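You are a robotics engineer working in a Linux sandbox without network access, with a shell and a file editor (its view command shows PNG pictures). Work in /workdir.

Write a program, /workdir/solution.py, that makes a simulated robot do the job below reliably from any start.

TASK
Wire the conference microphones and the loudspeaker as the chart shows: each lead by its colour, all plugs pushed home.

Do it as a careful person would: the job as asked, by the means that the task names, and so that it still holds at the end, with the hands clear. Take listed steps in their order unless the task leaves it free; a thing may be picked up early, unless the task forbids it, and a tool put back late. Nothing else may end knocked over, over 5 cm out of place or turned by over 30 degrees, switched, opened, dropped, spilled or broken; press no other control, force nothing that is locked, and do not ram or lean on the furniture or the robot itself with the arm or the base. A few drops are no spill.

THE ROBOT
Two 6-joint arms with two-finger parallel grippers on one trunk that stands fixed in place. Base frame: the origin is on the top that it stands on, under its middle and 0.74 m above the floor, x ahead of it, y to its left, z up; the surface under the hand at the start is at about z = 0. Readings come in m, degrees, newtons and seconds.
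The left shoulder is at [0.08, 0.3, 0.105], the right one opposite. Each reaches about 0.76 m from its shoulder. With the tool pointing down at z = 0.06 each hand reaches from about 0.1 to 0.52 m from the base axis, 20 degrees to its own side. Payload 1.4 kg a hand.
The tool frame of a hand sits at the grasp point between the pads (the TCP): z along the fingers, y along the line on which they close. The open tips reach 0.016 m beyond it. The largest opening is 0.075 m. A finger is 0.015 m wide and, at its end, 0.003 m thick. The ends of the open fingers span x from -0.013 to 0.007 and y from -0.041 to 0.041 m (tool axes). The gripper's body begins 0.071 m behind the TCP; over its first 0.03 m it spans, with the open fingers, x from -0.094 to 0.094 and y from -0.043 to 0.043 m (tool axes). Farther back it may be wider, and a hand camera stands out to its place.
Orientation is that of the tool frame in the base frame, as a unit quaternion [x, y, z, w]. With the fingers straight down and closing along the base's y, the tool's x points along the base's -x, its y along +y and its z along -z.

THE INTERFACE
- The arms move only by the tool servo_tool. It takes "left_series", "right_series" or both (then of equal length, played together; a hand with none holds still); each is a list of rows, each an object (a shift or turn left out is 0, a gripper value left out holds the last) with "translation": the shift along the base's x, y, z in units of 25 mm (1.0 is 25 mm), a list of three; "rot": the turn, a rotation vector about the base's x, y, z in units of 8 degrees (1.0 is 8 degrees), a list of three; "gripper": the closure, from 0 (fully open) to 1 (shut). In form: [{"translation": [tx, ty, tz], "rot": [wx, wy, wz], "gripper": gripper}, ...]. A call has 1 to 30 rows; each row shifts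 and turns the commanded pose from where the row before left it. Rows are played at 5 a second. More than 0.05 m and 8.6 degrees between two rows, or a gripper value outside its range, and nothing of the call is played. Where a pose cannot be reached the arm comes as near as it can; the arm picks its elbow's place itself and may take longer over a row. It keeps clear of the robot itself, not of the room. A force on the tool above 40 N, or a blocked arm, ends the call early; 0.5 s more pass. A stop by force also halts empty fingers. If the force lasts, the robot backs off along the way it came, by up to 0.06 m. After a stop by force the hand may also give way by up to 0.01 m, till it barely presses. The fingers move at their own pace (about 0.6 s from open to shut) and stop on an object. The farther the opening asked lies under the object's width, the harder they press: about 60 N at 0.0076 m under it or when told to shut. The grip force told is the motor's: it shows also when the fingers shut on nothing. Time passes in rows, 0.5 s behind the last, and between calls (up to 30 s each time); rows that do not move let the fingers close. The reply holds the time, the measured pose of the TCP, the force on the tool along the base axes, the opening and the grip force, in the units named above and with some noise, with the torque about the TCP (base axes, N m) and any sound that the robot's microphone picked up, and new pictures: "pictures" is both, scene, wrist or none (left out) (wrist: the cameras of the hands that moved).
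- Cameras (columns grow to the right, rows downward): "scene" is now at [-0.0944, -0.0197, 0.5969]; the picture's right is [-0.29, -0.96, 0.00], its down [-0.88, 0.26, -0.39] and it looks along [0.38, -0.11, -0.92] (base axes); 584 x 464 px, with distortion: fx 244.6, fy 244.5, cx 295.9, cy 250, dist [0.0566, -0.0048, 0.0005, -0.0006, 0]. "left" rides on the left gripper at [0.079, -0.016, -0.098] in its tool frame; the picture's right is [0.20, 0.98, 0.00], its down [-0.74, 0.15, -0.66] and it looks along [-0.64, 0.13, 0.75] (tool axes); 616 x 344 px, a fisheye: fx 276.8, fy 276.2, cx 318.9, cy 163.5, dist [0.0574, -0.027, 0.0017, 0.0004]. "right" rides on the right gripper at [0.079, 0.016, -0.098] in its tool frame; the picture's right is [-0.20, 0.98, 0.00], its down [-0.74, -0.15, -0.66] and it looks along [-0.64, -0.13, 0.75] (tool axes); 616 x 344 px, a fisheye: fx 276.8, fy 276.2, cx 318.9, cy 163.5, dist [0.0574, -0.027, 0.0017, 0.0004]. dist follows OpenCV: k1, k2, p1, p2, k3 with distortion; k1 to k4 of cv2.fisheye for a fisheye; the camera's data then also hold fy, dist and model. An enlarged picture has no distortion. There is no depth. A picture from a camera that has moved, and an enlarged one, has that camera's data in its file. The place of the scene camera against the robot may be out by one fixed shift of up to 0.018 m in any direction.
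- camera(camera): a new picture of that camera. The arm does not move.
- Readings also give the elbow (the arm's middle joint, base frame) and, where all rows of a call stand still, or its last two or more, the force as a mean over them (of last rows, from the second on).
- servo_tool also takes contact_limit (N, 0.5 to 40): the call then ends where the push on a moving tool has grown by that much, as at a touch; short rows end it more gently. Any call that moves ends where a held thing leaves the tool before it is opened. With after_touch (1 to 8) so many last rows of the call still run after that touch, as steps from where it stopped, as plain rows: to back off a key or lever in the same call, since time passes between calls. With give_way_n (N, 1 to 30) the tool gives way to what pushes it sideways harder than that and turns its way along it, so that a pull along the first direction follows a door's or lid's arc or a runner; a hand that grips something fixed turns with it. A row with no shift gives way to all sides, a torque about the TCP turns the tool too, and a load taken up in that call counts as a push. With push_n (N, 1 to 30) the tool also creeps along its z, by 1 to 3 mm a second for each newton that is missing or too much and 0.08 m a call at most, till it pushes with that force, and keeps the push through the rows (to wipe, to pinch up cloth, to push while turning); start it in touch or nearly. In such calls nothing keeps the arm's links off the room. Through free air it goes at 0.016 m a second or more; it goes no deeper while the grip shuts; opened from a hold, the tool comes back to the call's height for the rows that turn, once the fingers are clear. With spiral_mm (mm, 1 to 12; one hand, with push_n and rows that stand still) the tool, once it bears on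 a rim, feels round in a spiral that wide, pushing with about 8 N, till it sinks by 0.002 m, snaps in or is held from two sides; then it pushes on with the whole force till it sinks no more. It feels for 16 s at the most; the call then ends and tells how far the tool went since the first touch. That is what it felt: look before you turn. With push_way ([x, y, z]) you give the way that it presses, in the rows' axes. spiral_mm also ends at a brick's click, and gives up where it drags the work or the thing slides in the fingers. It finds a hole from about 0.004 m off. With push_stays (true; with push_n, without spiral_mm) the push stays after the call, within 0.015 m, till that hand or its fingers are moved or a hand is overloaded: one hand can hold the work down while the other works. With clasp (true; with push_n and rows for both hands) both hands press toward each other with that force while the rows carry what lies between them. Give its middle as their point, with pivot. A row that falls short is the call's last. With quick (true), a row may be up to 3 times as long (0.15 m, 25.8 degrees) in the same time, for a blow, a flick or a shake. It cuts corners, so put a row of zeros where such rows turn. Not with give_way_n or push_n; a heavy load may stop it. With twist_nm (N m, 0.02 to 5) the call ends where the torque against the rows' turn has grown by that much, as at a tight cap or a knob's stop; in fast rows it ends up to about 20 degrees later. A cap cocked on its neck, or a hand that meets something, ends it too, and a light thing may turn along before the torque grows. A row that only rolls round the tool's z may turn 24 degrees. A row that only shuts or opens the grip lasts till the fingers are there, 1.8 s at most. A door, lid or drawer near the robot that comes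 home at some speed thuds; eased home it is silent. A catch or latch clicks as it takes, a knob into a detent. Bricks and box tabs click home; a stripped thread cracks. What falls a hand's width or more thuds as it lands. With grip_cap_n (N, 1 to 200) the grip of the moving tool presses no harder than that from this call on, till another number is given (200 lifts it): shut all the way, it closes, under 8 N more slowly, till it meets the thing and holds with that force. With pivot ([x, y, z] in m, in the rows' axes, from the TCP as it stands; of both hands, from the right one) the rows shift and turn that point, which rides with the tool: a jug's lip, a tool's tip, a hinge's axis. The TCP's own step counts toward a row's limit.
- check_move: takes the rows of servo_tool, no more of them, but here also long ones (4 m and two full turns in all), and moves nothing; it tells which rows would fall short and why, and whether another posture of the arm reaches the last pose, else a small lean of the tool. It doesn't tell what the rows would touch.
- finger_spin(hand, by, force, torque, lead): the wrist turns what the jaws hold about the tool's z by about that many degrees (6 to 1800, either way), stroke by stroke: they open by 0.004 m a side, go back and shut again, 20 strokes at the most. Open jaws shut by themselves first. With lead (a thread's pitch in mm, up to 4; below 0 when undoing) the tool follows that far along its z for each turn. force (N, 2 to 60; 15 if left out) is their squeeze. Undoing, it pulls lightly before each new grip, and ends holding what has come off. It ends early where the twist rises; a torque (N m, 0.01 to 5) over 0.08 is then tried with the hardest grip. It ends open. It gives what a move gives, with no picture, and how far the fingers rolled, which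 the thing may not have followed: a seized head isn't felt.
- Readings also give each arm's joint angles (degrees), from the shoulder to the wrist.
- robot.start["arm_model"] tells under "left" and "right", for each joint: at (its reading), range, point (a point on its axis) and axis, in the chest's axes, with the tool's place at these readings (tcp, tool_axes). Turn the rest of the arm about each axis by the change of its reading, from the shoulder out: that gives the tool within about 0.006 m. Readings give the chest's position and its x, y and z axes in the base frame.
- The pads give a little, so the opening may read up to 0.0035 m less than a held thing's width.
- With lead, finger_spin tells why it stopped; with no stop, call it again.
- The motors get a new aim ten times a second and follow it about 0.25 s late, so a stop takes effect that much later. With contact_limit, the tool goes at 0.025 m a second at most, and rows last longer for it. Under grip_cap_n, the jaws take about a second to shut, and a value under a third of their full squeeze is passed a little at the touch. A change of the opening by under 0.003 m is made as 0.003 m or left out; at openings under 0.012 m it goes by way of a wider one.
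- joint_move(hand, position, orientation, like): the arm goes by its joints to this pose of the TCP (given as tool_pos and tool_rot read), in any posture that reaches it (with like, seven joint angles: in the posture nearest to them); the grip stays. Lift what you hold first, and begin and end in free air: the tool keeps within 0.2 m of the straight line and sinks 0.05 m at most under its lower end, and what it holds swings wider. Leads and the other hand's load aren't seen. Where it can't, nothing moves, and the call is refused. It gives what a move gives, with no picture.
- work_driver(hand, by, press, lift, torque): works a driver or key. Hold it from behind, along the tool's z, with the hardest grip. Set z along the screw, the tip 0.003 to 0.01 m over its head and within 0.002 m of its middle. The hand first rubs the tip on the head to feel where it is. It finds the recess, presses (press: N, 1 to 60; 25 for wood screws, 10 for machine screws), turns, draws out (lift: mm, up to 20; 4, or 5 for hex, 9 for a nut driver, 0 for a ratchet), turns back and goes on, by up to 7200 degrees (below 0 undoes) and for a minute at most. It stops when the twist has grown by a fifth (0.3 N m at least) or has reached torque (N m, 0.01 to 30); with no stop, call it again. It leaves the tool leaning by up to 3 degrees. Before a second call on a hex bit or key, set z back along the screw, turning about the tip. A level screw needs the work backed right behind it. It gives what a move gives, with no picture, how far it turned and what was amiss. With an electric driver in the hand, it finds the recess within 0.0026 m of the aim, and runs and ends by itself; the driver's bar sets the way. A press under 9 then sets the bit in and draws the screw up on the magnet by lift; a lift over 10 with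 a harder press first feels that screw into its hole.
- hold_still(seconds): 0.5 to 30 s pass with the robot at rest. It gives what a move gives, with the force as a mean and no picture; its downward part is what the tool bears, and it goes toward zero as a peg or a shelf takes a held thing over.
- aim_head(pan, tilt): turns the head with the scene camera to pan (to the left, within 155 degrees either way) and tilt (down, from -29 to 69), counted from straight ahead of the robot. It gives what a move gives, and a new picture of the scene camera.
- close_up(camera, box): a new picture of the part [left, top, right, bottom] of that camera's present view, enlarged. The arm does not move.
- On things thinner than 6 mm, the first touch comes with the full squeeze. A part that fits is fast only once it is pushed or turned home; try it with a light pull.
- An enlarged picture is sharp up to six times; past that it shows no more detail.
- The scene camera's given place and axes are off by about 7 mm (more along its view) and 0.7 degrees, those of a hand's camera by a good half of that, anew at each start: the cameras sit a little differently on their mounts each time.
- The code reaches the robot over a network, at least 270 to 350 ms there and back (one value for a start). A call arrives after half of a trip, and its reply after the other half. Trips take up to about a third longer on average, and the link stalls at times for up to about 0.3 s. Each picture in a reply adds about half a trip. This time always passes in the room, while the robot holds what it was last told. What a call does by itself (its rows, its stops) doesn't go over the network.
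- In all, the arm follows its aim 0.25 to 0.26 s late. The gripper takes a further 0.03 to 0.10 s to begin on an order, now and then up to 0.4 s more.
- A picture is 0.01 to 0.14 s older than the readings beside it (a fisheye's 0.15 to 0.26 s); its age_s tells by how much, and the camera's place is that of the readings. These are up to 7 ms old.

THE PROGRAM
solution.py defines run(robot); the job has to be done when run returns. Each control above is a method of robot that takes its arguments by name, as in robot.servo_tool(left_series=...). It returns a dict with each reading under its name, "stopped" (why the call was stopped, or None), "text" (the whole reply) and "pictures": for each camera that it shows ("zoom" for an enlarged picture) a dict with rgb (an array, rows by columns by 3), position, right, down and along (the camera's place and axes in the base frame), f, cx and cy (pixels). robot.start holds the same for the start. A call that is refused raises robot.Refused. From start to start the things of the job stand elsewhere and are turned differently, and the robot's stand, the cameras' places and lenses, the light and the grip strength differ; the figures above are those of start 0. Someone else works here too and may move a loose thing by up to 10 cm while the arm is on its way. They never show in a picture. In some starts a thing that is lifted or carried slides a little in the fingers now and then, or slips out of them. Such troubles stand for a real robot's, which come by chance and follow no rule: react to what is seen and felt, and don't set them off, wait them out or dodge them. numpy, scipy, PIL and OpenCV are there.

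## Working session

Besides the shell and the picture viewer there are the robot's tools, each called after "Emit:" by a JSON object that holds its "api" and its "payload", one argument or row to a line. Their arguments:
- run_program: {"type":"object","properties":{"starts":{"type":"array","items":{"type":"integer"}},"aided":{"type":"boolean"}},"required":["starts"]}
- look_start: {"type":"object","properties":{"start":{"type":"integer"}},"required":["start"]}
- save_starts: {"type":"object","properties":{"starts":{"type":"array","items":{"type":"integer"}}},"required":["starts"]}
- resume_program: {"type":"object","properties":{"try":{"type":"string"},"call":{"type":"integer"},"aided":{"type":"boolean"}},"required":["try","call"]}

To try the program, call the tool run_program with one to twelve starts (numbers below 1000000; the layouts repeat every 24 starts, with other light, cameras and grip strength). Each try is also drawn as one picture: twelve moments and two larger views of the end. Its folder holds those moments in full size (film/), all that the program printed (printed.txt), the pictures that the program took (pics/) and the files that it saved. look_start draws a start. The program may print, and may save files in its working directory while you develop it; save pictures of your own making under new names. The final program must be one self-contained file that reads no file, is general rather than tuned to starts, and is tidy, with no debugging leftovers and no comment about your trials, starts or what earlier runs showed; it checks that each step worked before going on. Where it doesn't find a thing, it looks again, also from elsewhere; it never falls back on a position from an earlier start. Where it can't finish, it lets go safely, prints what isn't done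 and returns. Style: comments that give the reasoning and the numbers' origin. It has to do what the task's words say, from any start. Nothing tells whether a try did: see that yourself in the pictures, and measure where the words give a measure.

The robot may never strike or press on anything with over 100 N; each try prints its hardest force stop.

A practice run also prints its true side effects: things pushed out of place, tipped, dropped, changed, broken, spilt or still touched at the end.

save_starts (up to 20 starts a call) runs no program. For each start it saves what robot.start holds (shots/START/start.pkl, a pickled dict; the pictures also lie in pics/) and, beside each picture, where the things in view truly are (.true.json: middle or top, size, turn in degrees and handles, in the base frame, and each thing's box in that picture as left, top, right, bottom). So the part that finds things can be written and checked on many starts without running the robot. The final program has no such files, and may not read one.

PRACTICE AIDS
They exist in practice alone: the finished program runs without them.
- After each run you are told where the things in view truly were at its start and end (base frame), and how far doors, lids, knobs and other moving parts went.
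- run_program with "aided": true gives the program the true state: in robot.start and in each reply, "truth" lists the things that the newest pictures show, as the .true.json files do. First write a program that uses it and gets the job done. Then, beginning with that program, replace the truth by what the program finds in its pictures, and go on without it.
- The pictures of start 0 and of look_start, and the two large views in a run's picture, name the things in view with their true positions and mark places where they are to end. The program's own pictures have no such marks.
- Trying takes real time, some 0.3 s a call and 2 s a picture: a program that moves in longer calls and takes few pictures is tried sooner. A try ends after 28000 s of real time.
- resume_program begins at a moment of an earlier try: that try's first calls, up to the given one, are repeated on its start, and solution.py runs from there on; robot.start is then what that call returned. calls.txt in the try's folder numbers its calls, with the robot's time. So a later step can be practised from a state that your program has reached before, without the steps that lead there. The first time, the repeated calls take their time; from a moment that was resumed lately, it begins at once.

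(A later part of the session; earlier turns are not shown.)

```bash
cd /workdir && ls -la . src exp old && wc -l src/*.py && cat build.sh && cat src/00_head.py src/10_arm.py
```

```text
.:
total 236
drwxr-xr-x 10 agent agent  4096 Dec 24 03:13 .
drwxr-xr-x 22 root  root   4096 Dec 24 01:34 ..
-rw-r--r--  1 agent agent   553 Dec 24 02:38 big.py
-rwxr-xr-x  1 agent agent   420 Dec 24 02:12 build.sh
-rw-r--r--  1 agent agent  4170 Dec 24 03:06 dev.py
drwxr-xr-x  2 agent agent  4096 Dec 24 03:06 exp
-rw-r--r--  1 agent agent   454 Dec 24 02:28 fits.py
-rw-r--r--  1 agent agent 56318 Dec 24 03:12 lib.py
drwxr-xr-x  3 agent agent  4096 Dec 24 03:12 old
drwxr-xr-x  2 agent agent  4096 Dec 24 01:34 pics
-rw-r--r--  1 agent agent   526 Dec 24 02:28 refit.py
-rw-r--r--  1 agent agent   257 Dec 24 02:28 rep.py
drwxr-xr-x 32 agent agent  4096 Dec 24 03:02 runs
-rw-r--r--  1 agent agent   792 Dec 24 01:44 sheet.py
drwxr-xr-x 32 agent agent  4096 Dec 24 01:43 shots
-rw-r--r--  1 agent agent 56318 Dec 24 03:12 solution.py
drwxr-xr-x  2 agent agent  4096 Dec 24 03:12 src
drwxr-xr-x  3 agent agent  4096 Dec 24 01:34 start0
-rw-r--r--  1 agent agent   833 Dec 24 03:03 t10.py
-rw-r--r--  1 agent agent  3310 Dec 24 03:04 t11.py
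-rw-r--r--  1 agent agent   933 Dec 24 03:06 t12.py
-rw-r--r--  1 agent agent  1103 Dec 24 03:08 t13.py
-rw-r--r--  1 agent agent  2245 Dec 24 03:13 t14.py
-rw-r--r--  1 agent agent  3028 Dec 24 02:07 t3.py
-rw-r--r--  1 agent agent   578 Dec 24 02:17 t5.py
-rw-r--r--  1 agent agent   874 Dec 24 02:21 t6.py
-rw-r--r--  1 agent agent   981 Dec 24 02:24 t7.py
-rw-r--r--  1 agent agent   511 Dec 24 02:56 t8.py
-rw-r--r--  1 agent agent  1272 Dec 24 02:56 t9.py
-rw-r--r--  1 agent agent   265 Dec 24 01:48 truthlib.py
drwxr-xr-x  2 agent agent  4096 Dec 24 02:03 v

exp:
total 44
drwxr-xr-x  2 agent agent 4096 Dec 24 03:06 .
drwxr-xr-x 10 agent agent 4096 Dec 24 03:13 ..
-rw-r--r--  1 agent agent 3762 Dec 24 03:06 dbg.py
-rw-r--r--  1 agent agent 1333 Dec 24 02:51 e10.py
-rw-r--r--  1 agent agent 1477 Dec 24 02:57 e11.py
-rw-r--r--  1 agent agent  524 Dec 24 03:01 e12.py
-rw-r--r--  1 agent agent 1236 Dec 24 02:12 e5.py
-rw-r--r--  1 agent agent  523 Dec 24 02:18 e6.py
-rw-r--r--  1 agent agent  787 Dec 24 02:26 e7.py
-rw-r--r--  1 agent agent  541 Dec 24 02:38 e8.py
-rw-r--r--  1 agent agent 1235 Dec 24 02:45 e9.py

old:
total 60
drwxr-xr-x  3 agent agent 4096 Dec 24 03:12 .
drwxr-xr-x 10 agent agent 4096 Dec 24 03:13 ..
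-rw-r--r--  1 agent agent 9957 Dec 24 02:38 70_job_a.py
-rw-r--r--  1 agent agent  888 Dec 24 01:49 e1.py
-rw-r--r--  1 agent agent 1139 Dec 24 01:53 e2.py
-rw-r--r--  1 agent agent  973 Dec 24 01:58 e3.py
-rw-r--r--  1 agent agent 1851 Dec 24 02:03 e4.py
-rw-r--r--  1 agent agent 3470 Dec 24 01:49 exp.py
-rw-r--r--  1 agent agent 1945 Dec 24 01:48 kin.py
drwxr-xr-x  2 agent agent 4096 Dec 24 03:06 src_a
-rw-r--r--  1 agent agent 1025 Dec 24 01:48 t1.py
-rw-r--r--  1 agent agent  683 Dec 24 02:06 t2.py
-rw-r--r--  1 agent agent  847 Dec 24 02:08 t4.py

src:
total 80
drwxr-xr-x  2 agent agent  4096 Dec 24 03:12 .
drwxr-xr-x 10 agent agent  4096 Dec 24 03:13 ..
-rw-r--r--  1 agent agent  3766 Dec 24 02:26 00_head.py
-rw-r--r--  1 agent agent  5706 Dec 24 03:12 10_arm.py
-rw-r--r--  1 agent agent  5920 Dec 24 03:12 20_rig.py
-rw-r--r--  1 agent agent  4888 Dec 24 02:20 30_view.py
-rw-r--r--  1 agent agent 13191 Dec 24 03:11 40_fit.py
-rw-r--r--  1 agent agent  6607 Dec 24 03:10 50_units.py
-rw-r--r--  1 agent agent  5623 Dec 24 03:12 60_bench.py
-rw-r--r--  1 agent agent 10603 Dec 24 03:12 70_plan.py
  111 src/00_head.py
  116 src/10_arm.py
  120 src/20_rig.py
  100 src/30_view.py
  247 src/40_fit.py
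  139 src/50_units.py
  110 src/60_bench.py
  208 src/70_plan.py
 1151 total
#!/bin/bash
# ./build.sh            -> final solution.py
# ./build.sh a.py b.py  -> solution.py with the dev layers appended
cd /workdir
python3 - "$@" <<'P'
import sys,glob
lib='\n\n\n'.join(open(f).read().strip('\n') for f in sorted(glob.glob('src/*.py')))+'\n'
open('lib.py','w').write(lib)
s=lib+''.join('\n\n'+open(f).read() for f in sys.argv[1:])
compile(s,'solution.py','exec')
open('solution.py','w').write(s)
P
"""Wire the conference set as its chart shows.

The plugs lie flat on the table and have to go into their sockets nose down, their wide side
running from front to back.  A hand that has picked a plug off the table cannot hold it so without
its wrist meeting the goosenecks.  So each plug is re-gripped in the air:

    1. the hand that will plug it in (the worker) picks it up from above;
    2. the other hand (the helper) takes it by the nose and gives it a quarter turn;
    3. the worker takes it again from behind, by its wide faces;
    4. the worker comes at the socket from the front, pushes the plug home and tests it.

The arms' readings are off by millimetres and degrees, and a socket leaves half a millimetre of
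play.  The head camera therefore only says roughly where things are.  Each grip and each insertion
is steered by the hand's own camera, which sees the fingers and the goal in one picture.

Lengths are in metres, angles in radians, poses are 4 x 4 matrices in the base frame.
"""
import itertools
from dataclasses import dataclass, field

import cv2
import numpy as np
from scipy import ndimage
from scipy.optimize import least_squares
from scipy.sparse.csgraph import dijkstra
from scipy.spatial import ConvexHull
from scipy.spatial.transform import Rotation

MM = 1e-3
DEG = np.pi / 180
X, Y, Z = 0, 1, 2
UP = np.array([0.0, 0.0, 1.0])
HANDS = ("left", "right")
OTHER = {"left": "right", "right": "left"}


class Setback(Exception):
    """A step did not work; the caller tidies up and tries again."""


# ------------------------------------------------------------------------------------------------
# Poses.  Where it makes sense these take arrays, so that many poses are worked out at once.
# ------------------------------------------------------------------------------------------------

def turn(axis, angle):
    """A turn about the X, Y or Z axis."""
    pose = np.tile(np.eye(4), np.shape(angle) + (1, 1))
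    i, j = (axis + 1) % 3, (axis + 2) % 3
    pose[..., i, i] = pose[..., j, j] = np.cos(angle)
    pose[..., j, i] = np.sin(angle)
    pose[..., i, j] = -np.sin(angle)
    return pose


def shift(x=0.0, y=0.0, z=0.0):
    vector = np.stack(np.broadcast_arrays(x, y, z), -1)
    pose = np.tile(np.eye(4), vector.shape[:-1] + (1, 1))
    pose[..., :3, 3] = vector
    return pose


def inverse(pose):
    return np.linalg.inv(pose)


def place(pose, points):
    """Points given in the frame `pose`, in the frame that `pose` is given in."""
    points = np.asarray(points, float)
    if points.ndim == 1:
        return pose[..., :3, :3] @ points + pose[..., :3, 3]
    return points @ np.swapaxes(pose[..., :3, :3], -1, -2) + pose[..., None, :3, 3]


def from_vector(vector):
    """The pose for six numbers: a shift and a rotation vector."""
    pose = shift(*vector[:3])
    pose[:3, :3] = Rotation.from_rotvec(vector[3:]).as_matrix()
    return pose


def to_vector(pose):
    return np.r_[pose[:3, 3], Rotation.from_matrix(pose[:3, :3]).as_rotvec()]


def gap(pose, other):
    """The distance and the angle between two poses."""
    vector = to_vector(inverse(pose) @ other)
    return length(vector[:3]), length(vector[3:])


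def heading(pose):
    """Which way a pose's x axis points, seen from above."""
    return np.arctan2(pose[..., Y, X], pose[..., X, X])


def wrap(angle):
    return (angle + np.pi) % (2 * np.pi) - np.pi


def length(vectors):
    return np.linalg.norm(vectors, axis=-1)


def ramp(value, low, high):
    """0 at `low`, 1 at `high`, level beyond them."""
    return np.clip((value - low) / (high - low), 0, 1)


def grid(xs, ys, zs):
    """All points with these coordinates; a single number adds no dimension."""
    return np.squeeze(np.stack(np.meshgrid(xs, ys, zs, indexing="ij"), -1))
# ------------------------------------------------------------------------------------------------
# The arms' geometry.  Lengths and joint ranges are those of robot.start["arm_model"], restated for
# six angles: base yaw, shoulder, elbow and wrist pitch, wrist sway, roll about the fingers.
# ------------------------------------------------------------------------------------------------

ARM_BASE = {"left": np.array([0.06, 0.3, 0.105]), "right": np.array([0.06, -0.3, 0.105])}
SHOULDER, UPPER_ARM, FOREARM, WRIST_LINK = 0.02, 0.264, 0.25224, 0.074
FOREARM_BEND = 13.76 * DEG
WRIST_TO_TOOL = turn(Y, np.pi) @ shift(0.044, 0, 0.1663)
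JOINT_LOW = np.array([-148, -88, 20, -88, -88, -118]) * DEG  # the elbow is kept short of straight
JOINT_HIGH = np.array([148, 118, 175, 88, 88, 118]) * DEG


def links(hand, q):
    """The frames of the six links, each with its origin on its joint's axis, and of the tool."""
    q = np.moveaxis(q, -1, 0)
    steps = [shift(*ARM_BASE[hand]) @ turn(Z, q[0]),
             shift(x=SHOULDER) @ turn(Y, q[1]),
             shift(z=UPPER_ARM) @ turn(Y, q[2] - FOREARM_BEND),
             shift(z=FOREARM) @ turn(Y, q[3] + FOREARM_BEND - np.pi),
             shift(z=-WRIST_LINK) @ turn(X, q[4]),
             turn(Z, q[5]),
             WRIST_TO_TOOL]
    return list(itertools.accumulate(steps, np.matmul))


def tool_pose(hand, q):
    return links(hand, q)[-1]


def joints_for(hand, tool):
    """The joint angles for a tool pose, elbow up.  Out of reach, the elbow comes out straight."""
    wrist = tool @ inverse(WRIST_TO_TOOL)
    x, y, z = np.moveaxis(wrist[..., :3, 3] - ARM_BASE[hand], -1, 0)
    yaw = np.arctan2(y, x)
    axes = turn(Z, -yaw) @ wrist
    pitch = np.arctan2(axes[..., X, Z], axes[..., Z, Z])
    sway = np.arcsin(np.clip(-axes[..., Y, Z], -1, 1))
    roll = np.arctan2(axes[..., Y, X], axes[..., Y, Y])
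    out = np.hypot(x, y) - SHOULDER + WRIST_LINK * np.sin(pitch)
    up = z + WRIST_LINK * np.cos(pitch)
    cosine = (out ** 2 + up ** 2 - UPPER_ARM ** 2 - FOREARM ** 2) / (2 * UPPER_ARM * FOREARM)
    bend = np.arccos(np.clip(cosine, -1, 1))
    shoulder = np.arctan2(out, up) - np.arctan2(FOREARM * np.sin(bend),
                                                UPPER_ARM + FOREARM * np.cos(bend))
    elbow = bend + FOREARM_BEND
    return np.stack([yaw, shoulder, elbow, wrap(pitch + np.pi - shoulder - elbow), sway, roll], -1)


def joint_room(q):
    """How far the nearest joint is from the end of its range."""
    return np.minimum(q - JOINT_LOW, JOINT_HIGH - q).min(-1)


def jacobian(hand, q, point):
    """How a point that rides on the tool shifts (3 rows) and turns (3 rows) with each joint."""
    frames = np.array(links(hand, q)[:6])
    axes = frames[range(6), :3, [Z, Y, Y, Y, X, Z]]
    return np.hstack([np.cross(axes, point - frames[:, :3, 3]), axes]).T


# The arm's bulk as balls (x, y, z, radius in mm) by link: the hand from the robot's description,
# the rest as measured in the head camera's pictures.
ARM_BALLS = {
    0: [(0, 0, 0, 60)],
    1: [(0, 0, z, 48) for z in (60, 130, 200, 264)],
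    2: [(-35, 0, 60, 48), (-30, 0, 110, 42), (-20, 0, 160, 40), (-10, 0, 210, 40)],
    3: [(0, 0, 0, 46), (35, 0, -35, 36), (38, 0, -74, 38)],
}
HAND_BALLS = np.array([(-44, 0, -166, 38), (-44, 0, -125, 36), (87, 0, -107, 32), (50, 0, -115, 16),
                       (15, 0, -120, 18)]
                      + [(x, y, -88, 22) for x in (-76, -44, -12) for y in (-25, 25)]) * MM
# A finger is a wedge; y counts outward from its pad.  Its edge on the camera's side runs along the
# tool's z, the other slants back at 45 degrees.
FINGER_BALLS = np.array([(0, 1, 11, 5), (-3, 2, 1, 7), (-1, 3, -14, 8), (-16, 3, -14, 8),
                         (-6, 6, -34, 11), (-32, 6, -31, 11), (-8, 9, -56, 14), (-48, 9, -50, 14),
                         (-66, 10, -66, 14)]) * MM
FINGER_CORNERS = np.array([(x, y, z) for xs, ys, z in (((-5, 5), (0, 3), 16),
                                                       ((-80, 7), (0, 24), -71))
                           for x in xs for y in ys]) * MM
NO_LOAD = np.zeros((0, 4))


def fingers(points, opening):
    """Points on one finger, as they lie on each of the two in the tool frame."""
    return [(points[:, :3] + [0, opening / 2, 0]) * [1, side, 1] for side in (1, -1)]


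def hand_balls(opening, load=NO_LOAD):
    """The centres (in the tool frame) and radii of the balls for a hand and what it holds."""
    balls = np.vstack([HAND_BALLS, load] + [np.c_[finger, FINGER_BALLS[:, 3]]
                                            for finger in fingers(FINGER_BALLS, opening)])
    return balls[:, :3], balls[:, 3]


def arm_balls(hand, q, opening, load=NO_LOAD):
    """The same for a whole arm, in the base frame."""
    frames = links(hand, q)
    groups = [(frames[link], np.array(balls)[:, :3] * MM, np.array(balls)[:, 3] * MM)
              for link, balls in ARM_BALLS.items()] + [(frames[-1], *hand_balls(opening, load))]
    return (np.concatenate([place(frame, centres) for frame, centres, _ in groups], -2),
            np.concatenate([radii for _, _, radii in groups]))


def ball_clearance(balls, others):
    """The narrowest gap between two sets of balls."""
    (a, a_radii), (b, b_radii) = balls, others
    square = ((a ** 2).sum(-1)[..., :, None] + (b ** 2).sum(-1)[..., None, :]
              - 2 * a @ np.swapaxes(b, -1, -2))
    return (np.sqrt(np.abs(square)) - a_radii[..., :, None] - b_radii[..., None, :]).min((-1, -2))


def box_distance(points, pose, half):
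    """How far points lie outside a box (below 0: inside)."""
    beyond = np.abs(place(inverse(pose), points)) - half
    return length(np.maximum(beyond, 0)) + np.minimum(beyond.max(-1), 0)
```

```bash
cd /workdir && cat src/20_rig.py src/30_view.py
```

```text
# ------------------------------------------------------------------------------------------------
# Driving the arms
# ------------------------------------------------------------------------------------------------

FULL_OPENING = 0.075
ROW_SHIFT, ROW_TURN = 0.025, 8 * DEG  # the units of servo_tool's rows
# Measured on the arms: a sliding joint trails its command by this much, through friction ...
JOINT_LAG = np.array([0.45, 1.35, 1.05, 1.05, 1.25, 0.75]) * DEG
# ... and a blocked one presses with this many N m for each radian that the command lies ahead.
JOINT_STIFFNESS = np.array([80, 80, 80, 10, 10, 10])


class Rig:
    """The robot with its latest readings, and the joint angles that each arm was last told."""

    def __init__(self, robot):
        self.robot = robot
        self.reading = robot.start
        self.cameras = dict(robot.start["pictures"])
        self.told = {hand: self.joints(hand) for hand in HANDS}
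        self.lag = {hand: np.array([-JOINT_LAG, JOINT_LAG]) for hand in HANDS}
        self.load = {hand: NO_LOAD for hand in HANDS}  # balls in the tool frame
        self.mount = {hand: inverse(self.tool(hand)) @ View(self.cameras[hand]).pose
                      for hand in HANDS}  # the hand cameras' poses in their tool frames

    def call(self, control, **arguments):
        reply = getattr(self.robot, control)(**arguments)
        if "left_tool_pos" in reply:
            self.reading = reply
        self.cameras.update(reply["pictures"])
        return reply

    def tool(self, hand):
        pose = shift(*self.reading[hand + "_tool_pos"])
        pose[:3, :3] = Rotation.from_quat(self.reading[hand + "_tool_rot"]).as_matrix()
        return pose

    def joints(self, hand):
        """Worked out from the tool's pose, which is read more finely than the angles are."""
        return joints_for(hand, self.tool(hand))

    def opening(self, hand):
        return self.reading[hand + "_opening"]

    def balls(self, hand, q=None):
        """An arm's bulk with what it holds, as it stands or at other joint angles."""
        q = self.joints(hand) if q is None else q
        return arm_balls(hand, q, self.opening(hand), self.load[hand])

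    def finger_solids(self, hand, tool=None):
        tool = self.tool(hand) if tool is None else tool
        return [place(tool, finger) for finger in fingers(FINGER_CORNERS, self.opening(hand))]

    def play(self, hand, commands, opening=None, **options):
        """Send joint angles, a row for each (more where one would be too long)."""
        poses = [tool_pose(hand, self.told[hand])]
        for q in np.clip(commands, JOINT_LOW, JOINT_HIGH):
            distance, angle = gap(poses[-1], tool_pose(hand, q))
            count = int(max(distance / 0.045, angle / (8.2 * DEG))) + 1
            poses += list(tool_pose(hand, np.linspace(self.told[hand], q, count + 1)[1:]))
            self.told[hand] = q
        rows = [{"translation": ((b - a)[:3, 3] / ROW_SHIFT).tolist(),
                 "rot": (to_vector(b @ inverse(a))[3:] / ROW_TURN).tolist()}
                for a, b in zip(poses, poses[1:])]
        if opening is not None:
            rows[0]["gripper"] = 1 - opening / FULL_OPENING
        for first in range(0, len(rows), 30):
            reply = self.call("servo_tool", **{hand + "_series": rows[first:first + 30]}, **options)
            if reply["stopped"]:
                self.told[hand] = self.joints(hand)
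                raise Setback(f"the {hand} arm was stopped: {reply['stopped']}")
        return reply

    def follow(self, hand, path, opening=None):
        """Move along a path of joint angles, a row for each.

        Each joint is told to go further than it should by its lag.  At the end that lead is taken
        back: the joint stays where friction holds it, without creeping on.  What is still missing
        then corrects the lag for the next move.
        """
        start = self.joints(hand)
        steps = np.diff(np.vstack([start, path]), axis=0)
        ways = np.where(np.abs(steps) > 0.01 * DEG, np.sign(steps), 0)
        lag = self.lag[hand]
        commands = path + lag[0] * (ways < 0) + lag[1] * (ways > 0)
        reply = self.play(hand, [*commands, commands[-1], commands[-1], path[-1]], opening)
        end = self.joints(hand)
        missing = np.clip(path[-1] - end, -0.3 * DEG, 0.3 * DEG)
        for row, way in enumerate((-1, 1)):
            learnt = way * (lag[row] + 0.6 * missing * (ways[-1] == way))
            lag[row] = way * np.clip(learnt, 0.2 * JOINT_LAG, 1.8 * JOINT_LAG)
        return reply

    def line(self, hand, goal, pace=0.012):
        """The path that takes the tool straight to a pose, by `pace` metres a row at most."""
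        start = self.tool(hand)
        distance, angle = gap(start, goal)
        count = int(max(distance / pace, angle / (5 * DEG))) + 1
        vector = to_vector(inverse(start) @ goal)
        return joints_for(hand, np.array([start @ from_vector(vector * (k + 1) / count)
                                          for k in range(count)]))

    def glide(self, hand, goal, pace=0.012, opening=None):
        path = self.line(hand, goal, pace)
        if joint_room(path).min() < -1 * DEG:
            raise Setback(f"the {hand} arm does not reach")
        return self.follow(hand, path, opening)

    def grip(self, hand, opening):
        """Open or shut the fingers; gives the opening that they come to."""
        self.play(hand, [self.told[hand]] * 2, opening)
        return self.opening(hand)


def joint_line(hand, start, goal, pace=0.03, pace_angle=7 * DEG):
    """Even steps from one set of joint angles to another, without the first."""
    probe = tool_pose(hand, np.linspace(start, goal, 9))
    distance = length(np.diff(probe[:, :3, 3], axis=0)).sum()
    count = int(max(distance / pace, np.abs(goal - start).max() / pace_angle)) + 1
    return np.linspace(start, goal, count + 1)[1:]
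# ------------------------------------------------------------------------------------------------
# Pictures
# ------------------------------------------------------------------------------------------------

class View:
    """A picture with its camera's pose (x right, y down, z ahead), corrected by `fix`."""

    def __init__(self, picture, fix=np.eye(4)):
        self.rgb = np.asarray(picture["rgb"], np.float32)
        self.focus = picture["f"]
        self.centre = np.array([picture["cx"], picture["cy"]])
        self.size = np.array(self.rgb.shape[1::-1])
        self.bulge = np.ravel(picture.get("dist", (0, 0)))[:2]
        pose = shift(*picture["position"])
        pose[:3, :3] = np.column_stack([picture[axis] for axis in ("right", "down", "along")])
        self.pose = fix @ pose
        self.eye = self.pose[:3, 3]
        self.from_base = inverse(self.pose)

    def pixels(self, points):
        local = place(self.from_base, points)
        flat = local[..., :2] / np.maximum(local[..., 2:], 0.01)
        square = np.minimum((flat ** 2).sum(-1, keepdims=True), 4)
        return self.centre + self.focus * flat * np.polyval([*self.bulge[::-1], 1], square)

    def rays(self, pixels):
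        flat = (np.asarray(pixels) - self.centre) / self.focus
        rays = np.concatenate([flat, np.ones_like(flat[..., :1])], -1) @ self.pose[:3, :3].T
        return rays / length(rays)[..., None]

    def at_height(self, pixels, height):
        rays = self.rays(pixels)
        return self.eye + rays * (height - self.eye[Z]) / np.minimum(rays[..., 2:], -0.01)

    def scale(self, point):
        """Pixels to the metre at a point."""
        return self.focus / max(place(self.from_base, point)[Z], 0.01)

    def shows(self, pixels, border=2):
        return ((pixels >= border) & (pixels < self.size - border)).all(-1)


def sample(image, pixels):
    """An image's values at any array of pixel positions."""
    grid = np.asarray(pixels, np.float32).reshape(len(pixels), -1, 2)
    values = cv2.remap(image, grid, None, cv2.INTER_LINEAR, borderMode=cv2.BORDER_REPLICATE)
    return values.reshape(pixels.shape[:-1] + image.shape[2:])


def head_view(rig, point, radius, fix=np.eye(4)):
    """An enlarged picture of the head camera that shows `radius` metres round a point."""
    wide = View(rig.cameras["scene"], fix)
    half = np.clip(radius * wide.scale(point), 20, 0.45 * wide.size[Y])
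    middle = np.clip(wide.pixels(point), half, wide.size - half)
    box = np.r_[middle - half, middle + half].tolist()
    return View(rig.call("close_up", camera="scene", box=box)["pictures"]["zoom"], fix)


def hand_view(rig, hand, spread, rise=0.0):
    """An enlarged picture of a hand's camera, reaching `spread` radians to each side.

    The fingertips are about in its middle; `rise` shifts it toward where they point.
    """
    wide = View(rig.cameras[hand])
    half = min(spread * wide.focus, wide.size[Y] / 2 - 2)
    middle = np.clip(wide.centre - [0, rise * wide.focus], half, wide.size - half)
    box = np.r_[middle - half, middle + half].tolist()
    picture = rig.call("close_up", camera=hand, box=box)["pictures"]["zoom"]
    return View(picture, rig.tool(hand) @ rig.mount[hand] @ inverse(View(picture).pose))


FINGERTIP = np.array([[4.5, 1.7, 16.0]]) * MM  # the point of a finger that its camera sees foremost


def fingertip_pixels(view, backdrop):
    """The two fingertips, as what has come dark into the view since `backdrop`; right one first."""
    ratio = cv2.GaussianBlur((view.rgb.sum(2) + 9) / (backdrop.rgb.sum(2) + 9), (0, 0), 1.0)
    ratio /= np.median(ratio[:len(ratio) // 4])  # no finger comes here: it shows the exposure
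    labels, _ = ndimage.label(ndimage.binary_opening(ratio < 0.75, iterations=2))
    sizes = np.bincount(labels.ravel())[1:]
    tips = []
    for label in np.argsort(-sizes)[:2] + 1:
        rows, columns = np.nonzero(labels == label)
        width = np.sum(rows == rows.min() + 30)  # some 2.5 mm down, a tip is 2 to 3 mm wide
        if len(rows) > 5000 and rows.min() > 0 and 12 < width < 60:
            tips.append((columns[rows < rows.min() + 8].mean(), rows.min()))
    return np.array(sorted(tips, reverse=True)) if len(tips) == 2 else None


def fit_mount(sightings):
    """The hand camera's error that explains where the fingertips were seen at some openings."""
    def misfit(vector):
        unfix = inverse(from_vector(vector))
        pixels = [view.pixels(place(tool @ unfix, np.vstack(fingers(FINGERTIP, opening)))) - tips
                  for view, tool, opening, tips in sightings]
        # The robot's description puts the error at some 4 mm and 0.4 degrees.
        return np.r_[np.ravel(pixels), vector[:3] / (4 * MM), vector[3:] / (0.4 * DEG)]

    result = least_squares(misfit, np.zeros(6), x_scale=MM)
    return from_vector(result.x) if np.abs(result.fun).max() < 5 else None
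```

```bash
cd /workdir && cat src/40_fit.py
```

```text
# ------------------------------------------------------------------------------------------------
# Finding a known shape's pose by laying its outline on the edges in a picture
# ------------------------------------------------------------------------------------------------

@dataclass
class Fit:
    pose: np.ndarray
    support: float  # the share of the visible outline that lies on a fitting edge


def hidden(view, points, solids):
    """Which points lie behind one of some convex solids, each given by its corners."""
    result = np.zeros(len(points), bool)
    for corners in solids:
        faces = ConvexHull(corners).equations
        at_eye = faces[:, :3] @ view.eye + faces[:, 3]
        change = (points - view.eye) @ faces[:, :3].T
        crossing = -at_eye / np.where(change == 0, 1e-12, change)
        enters = np.where(change < 0, crossing, 0).max(1)
        leaves = np.where(change >= 0, crossing, 1).min(1)
        result |= enters < leaves
    return result


def within(pixels, corners):
    """Which pixels lie inside a convex polygon."""
    across = (np.roll(corners, -1, axis=0) - corners)[:, ::-1] * [1, -1]
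    sides = pixels @ across.T - (corners * across).sum(1)
    return (sides >= 0).all(1) | (sides <= 0).all(1)


def along_loop(view, pose, loop, spacing=0.8 * MM):
    """Evenly spaced points round a convex loop, and their outward directions in the picture."""
    loop = np.vstack([loop, loop[:1]])
    pixels = view.pixels(place(pose, loop))
    sides = np.diff(pixels, axis=0)
    ends = np.r_[0, np.cumsum(length(sides))]
    marks = np.arange(0.1, ends[-1], max(spacing * view.scale(pose[:3, 3]), 1.5))
    side = np.searchsorted(ends, marks) - 1
    normals = sides[side, ::-1] * [1, -1] / length(sides[side])[:, None]
    normals *= np.sign(((pixels[side] - pixels.mean(0)) * normals).sum())
    return np.column_stack([np.interp(marks, ends, column) for column in loop.T]), normals


def find_edges(view, shape, pixels, normals, painted, reach, side):
    """The best edge across each outline point, up to `reach` pixels off, and its worth (0 to 1).

    Where a shape is `painted`, its `contrast` rates whether the colours `side` pixels to each side
    suit it.  Bare metal mirrors the room, so there any edge will do.  So does paint that is seen at
    a glancing angle, which is why an edge of the wrong colours still counts for something.
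    """
    steps = np.arange(-reach - side - 1, reach + side + 2)
    across = pixels[:, None] + steps[:, None] * normals[:, None]
    along = normals[:, None, ::-1] * [1, -1]
    colours = np.mean([sample(view.rgb, across + k * along) for k in (-1.5, 0, 1.5)], 0)
    # The root gives edges in the shade their due; on that scale, grain has slopes under 1.5.
    slope = length(ndimage.gaussian_filter1d(20 * np.sqrt(colours + 5), 1.0, axis=1, order=1))
    colours = ndimage.gaussian_filter1d(colours, 0.8, axis=1)
    suits = shape.contrast(colours[:, :-2 * side], colours[:, 2 * side:])
    worth = np.where(painted[:, None], 0.3 + 0.7 * suits, 1)
    steps, slope = steps[side:-side], slope[:, side:-side]
    peaks = slope >= ndimage.maximum_filter1d(slope, 3, axis=1)
    merit = peaks * np.sqrt(slope) * worth * (1 - 0.4 * (steps / reach) ** 2)
    best, each = merit[:, 1:-1].argmax(1) + 1, np.arange(len(pixels))
    before, at, after = (slope[each, best + k] for k in (-1, 0, 1))
    fraction = np.clip((after - before) / np.maximum(4 * at - 2 * before - 2 * after, 0.1), -1, 1)
    return (pixels + (steps[best] + fraction)[:, None] * normals,
            (worth * peaks)[each, best] * ramp(at, 1.5, 4))


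def fit_outline(view, shape, guess, doubt, reach, covers=(), expected=None, axes=np.eye(4)):
    """Move a shape from `guess` until its outline lies on edges, sought up to `reach` metres off.

    `doubt` says how far (three shifts in mm and three turns in degrees, along `axes`) the pose may
    be from what is `expected`; it settles what the picture leaves open.  `covers` are solids that
    may hide parts of the outline.
    """
    expected = guess if expected is None else expected
    leeway = np.kron(np.eye(2), axes[:3, :3].T @ expected[:3, :3])
    leeway /= (np.array(doubt) * np.repeat([MM, DEG], 3))[:, None]
    prior = leeway.T @ leeway
    vector = to_vector(inverse(expected) @ guess)
    scale = view.scale(guess[:3, 3])
    close = max(1.0, 0.15 * MM * scale)  # in pixels: how well the shapes are known
    side = max(3, int(MM * scale))  # clear of an edge's blur and of its rounded rim
    for span in np.geomspace(max(reach * scale, 3 * close), 3 * close, 6):
        pose = expected @ from_vector(vector)
        points, normals, painted = shape.outline(view, pose)
        pixels = view.pixels(place(pose, points))
        seen = view.shows(pixels) & ~hidden(view, place(pose, points), covers)
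        if np.sum(seen & painted) < 20:
            return Fit(guess, 0.0)
        points, normals, painted = points[seen], normals[seen], painted[seen]
        edges, worth = find_edges(view, shape, pixels[seen], normals, painted, int(span), side)
        worth[~painted] *= worth[painted].mean()  # metal alone does not tell whose plug it is

        def misses(trial):
            pixels = view.pixels(place(expected @ from_vector(trial), points))
            return ((pixels - edges) * normals).sum(1)

        for _ in range(3):  # Gauss-Newton, with stray edges weighed down
            miss = misses(vector)
            slopes = np.column_stack([misses(vector + step) - miss for step in 1e-5 * np.eye(6)])
            slopes /= 1e-5
            scatter = span / 3
            weights = worth / (scatter ** 2 + miss ** 2) * (np.abs(miss) < span)
            vector = vector - np.linalg.solve((slopes.T * weights) @ slopes + prior,
                                              (slopes.T * weights) @ miss + prior @ vector)
    on_edge = worth / (1 + (misses(vector) / (1.5 * close)) ** 2)
    return Fit(expected @ from_vector(vector), np.average(on_edge, weights=1 + painted))


def locate(view, shape, guesses, doubt, reach, covers=(), axes=np.eye(4)):
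    """The best fit of a shape that is turned like one of the guesses and within `reach` of it.

    Each guess's outline is slid over the picture; the few places where the colours on its two
    sides suit best are then fitted.
    """
    step = 1.5 * MM
    scale = view.scale(guesses[0][:3, 3])
    soft = cv2.GaussianBlur(view.rgb, (0, 0), 0.3 * step * scale)
    steps = np.arange(-round(reach / step), round(reach / step) + 1) * step
    slides = grid(steps, steps, 0)
    starts = []
    for guess in guesses:
        points, normals, painted = shape.outline(view, guess)
        points, normals = points[painted][::2], normals[painted][::2]
        pixels = view.pixels(place(guess, points)) + scale * slides[..., None, :2]
        inside, outside = (sample(soft, pixels + way * step * scale * normals) for way in (-1, 1))
        merit = (shape.contrast(inside, outside) * view.shows(pixels)).mean(-1)
        peaks = (merit == ndimage.maximum_filter(merit, 5)) & (merit > 0.1)
        starts += [(value, guess, slide) for value, slide in zip(merit[peaks], slides[peaks])]
    fits = [fit_outline(view, shape, shift(*view.pose[:3, :3] @ slide) @ guess, doubt, 2 * step,
                        covers, guess, axes)
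            for _, guess, slide in sorted(starts, key=lambda start: -start[0])[:5]]
    return max(fits, key=lambda fit: fit.support, default=Fit(guesses[0], 0.0))


# ------------------------------------------------------------------------------------------------
# The plugs.  A plug's frame sits in the middle of its body: x toward the nose, y across its wide
# face.  The sizes (mm) were measured in enlarged pictures and with the gripper.
# ------------------------------------------------------------------------------------------------

def block(back, front, width, height, rounding=0.0):
    """The corners of a box with rounded edges, in metres."""
    half = np.array([front - back, width, height]) / 2
    bulge = np.array([v for v in itertools.product(range(3), repeat=3) if 2 in v], float)
    corner = np.unique(half - rounding + rounding * bulge / length(bulge)[:, None], axis=0)
    signs = np.array(list(itertools.product((-1, 1), repeat=3)))
    return ((signs[:, None] * corner).reshape(-1, 3) + [(front + back) / 2, 0, 0]) * MM


def turned_part(*rings):
    """The corners of a round part, from its (x, radius) pairs, in metres."""
    angles = np.linspace(0, 2 * np.pi, 24, endpoint=False)
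    return np.array([(x, r * np.cos(a), r * np.sin(a)) for x, r in rings for a in angles]) * MM


def tint(rgb, colour):
    """How strongly a pixel has a colour, whatever the light's strength: about 1 on a lead.

    The grey room comes to 0.25 under the strongest colour casts, and a plug's face that is seen
    at a glancing angle fades to 0.5.
    """
    r, g, b = np.moveaxis(rgb / (rgb.sum(-1, keepdims=True) + 15), -1, 0)
    if colour == "red":
        return (r - g) / 0.48
    if colour == "blue":
        return (b - r) / 0.4
    if colour == "yellow":
        return (np.minimum(r, g) - b) / 0.33
    return 1 - ramp(np.ptp([r, g, b], axis=0), 0.12, 0.2)


PLUG_FACE, PLUG_TAIL, PLUG_RADIUS = 14.5 * MM, -24.4 * MM, 7.5 * MM  # the same on all plugs


class Plug:
    """The shape of a lead's plugs: a round jack on the white lead, flat ones on the others."""

    def __init__(self, colour, jaws=()):
        self.colour = colour
        self.jaws = jaws  # the fingers that hold it, as solids in its frame
        self.is_round = colour == "white"
        if self.is_round:
            self.body = turned_part((-14.5, 6.0), (-12.5, 7.5), (14.5, 7.5))
            self.nose = turned_part((14.5, 3.1), (42.2, 3.1), (43.7, 1.6))
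        else:
            self.body = block(-14.5, 14.5, 17, 15, 2.15)
            self.nose = np.vstack([block(14.5, 25.3, 11.75, 8), block(25.3, 27.5, 11.15, 3.6)])
        self.boot = turned_part((-24.4, 3.2), (-14.5, 5.0))
        self.tip = self.nose[:, X].max()

    def outline(self, view, pose):
        """Points on the outlines of body, boot and nose, their normals, and which are painted."""
        parts = [self.body, self.boot, self.nose]
        hulls = [cv2.convexHull(np.float32(view.pixels(place(pose, part))), returnPoints=False)
                 for part in parts]
        loops = [part[hull[:, 0]] for part, hull in zip(parts, hulls)]
        nose_on = place(inverse(pose), view.eye)[X] > PLUG_FACE
        pieces = []
        for part, loop in zip(parts, loops):
            points, normals = along_loop(view, pose, loop)
            outside = view.pixels(place(pose, points)) + 2 * normals
            free = points[:, X] > PLUG_TAIL + 0.1 * MM  # the cable goes on from there
            free &= ~hidden(view, place(pose, points), [place(pose, jaw) for jaw in self.jaws])
            for other, other_loop in zip(parts, loops):
                # Where two parts overlap, only the step between metal and paint shows.
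                if other is not part and (part if nose_on else other) is not self.nose:
                    free &= ~within(outside, view.pixels(place(pose, other_loop)))
            pieces.append((points[free], normals[free], np.full(free.sum(), part is not self.nose)))
        return tuple(np.concatenate(piece) for piece in zip(*pieces))

    def contrast(self, inside, outside):
        own, beyond = tint(inside, self.colour), tint(outside, self.colour)
        if not self.is_round:
            return ramp(own, 0.25, 0.5) * (1 - ramp(beyond / np.maximum(own, 0.25), 0.35, 0.75))
        # White is told by being lighter than its background, though its shaded side may be darker.
        step = np.log((inside.sum(-1) + 9) / (outside.sum(-1) + 9))
        return own * np.max([1 - beyond, ramp(step, 0, 0.25), 0.5 * ramp(-step, 0, 0.15)], 0)


def lead_mask(view, colour, scale):
    """The pixels that have a lead's colour; `scale` is the view's pixels to the metre."""
    rgb = cv2.GaussianBlur(view.rgb, (0, 0), 1.0)
    mask = tint(rgb, colour) > 0.5
    if colour == "white":  # a white lead is some 1.5 times as light as the table round it
        light = rgb.mean(-1).astype(np.uint8)
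        mask &= light > 1.2 * cv2.medianBlur(light, min(int(0.04 * scale), 120) * 2 + 1)
    return mask


def plug_spots(view, colour, scale):
    """The pixels at the middles of patches of a lead's colour that are too thick for its cable."""
    mask = ndimage.binary_closing(lead_mask(view, colour, scale),  # bridges glints on the edges
                                  iterations=int(1.5 * MM * scale) + 1)
    depth = ndimage.distance_transform_edt(mask)
    labels, count = ndimage.label(depth > 4 * MM * scale)
    spots = [ndimage.center_of_mass(depth ** 2, labels, label)[::-1]
             for label in range(1, count + 1) if np.sum(labels == label) < (0.04 * scale) ** 2]
    return np.reshape(spots, (-1, 2))


def fit_loose_plug(view, plug, middle):
    """The pose of a plug that lies at a point, whichever way it is turned."""
    yaws = turn(Z, np.arange(0, 360, 15) * DEG)
    return locate(view, plug, shift(*middle) @ yaws, (20, 20, 1, 3, 3, 15), 4 * MM)
```

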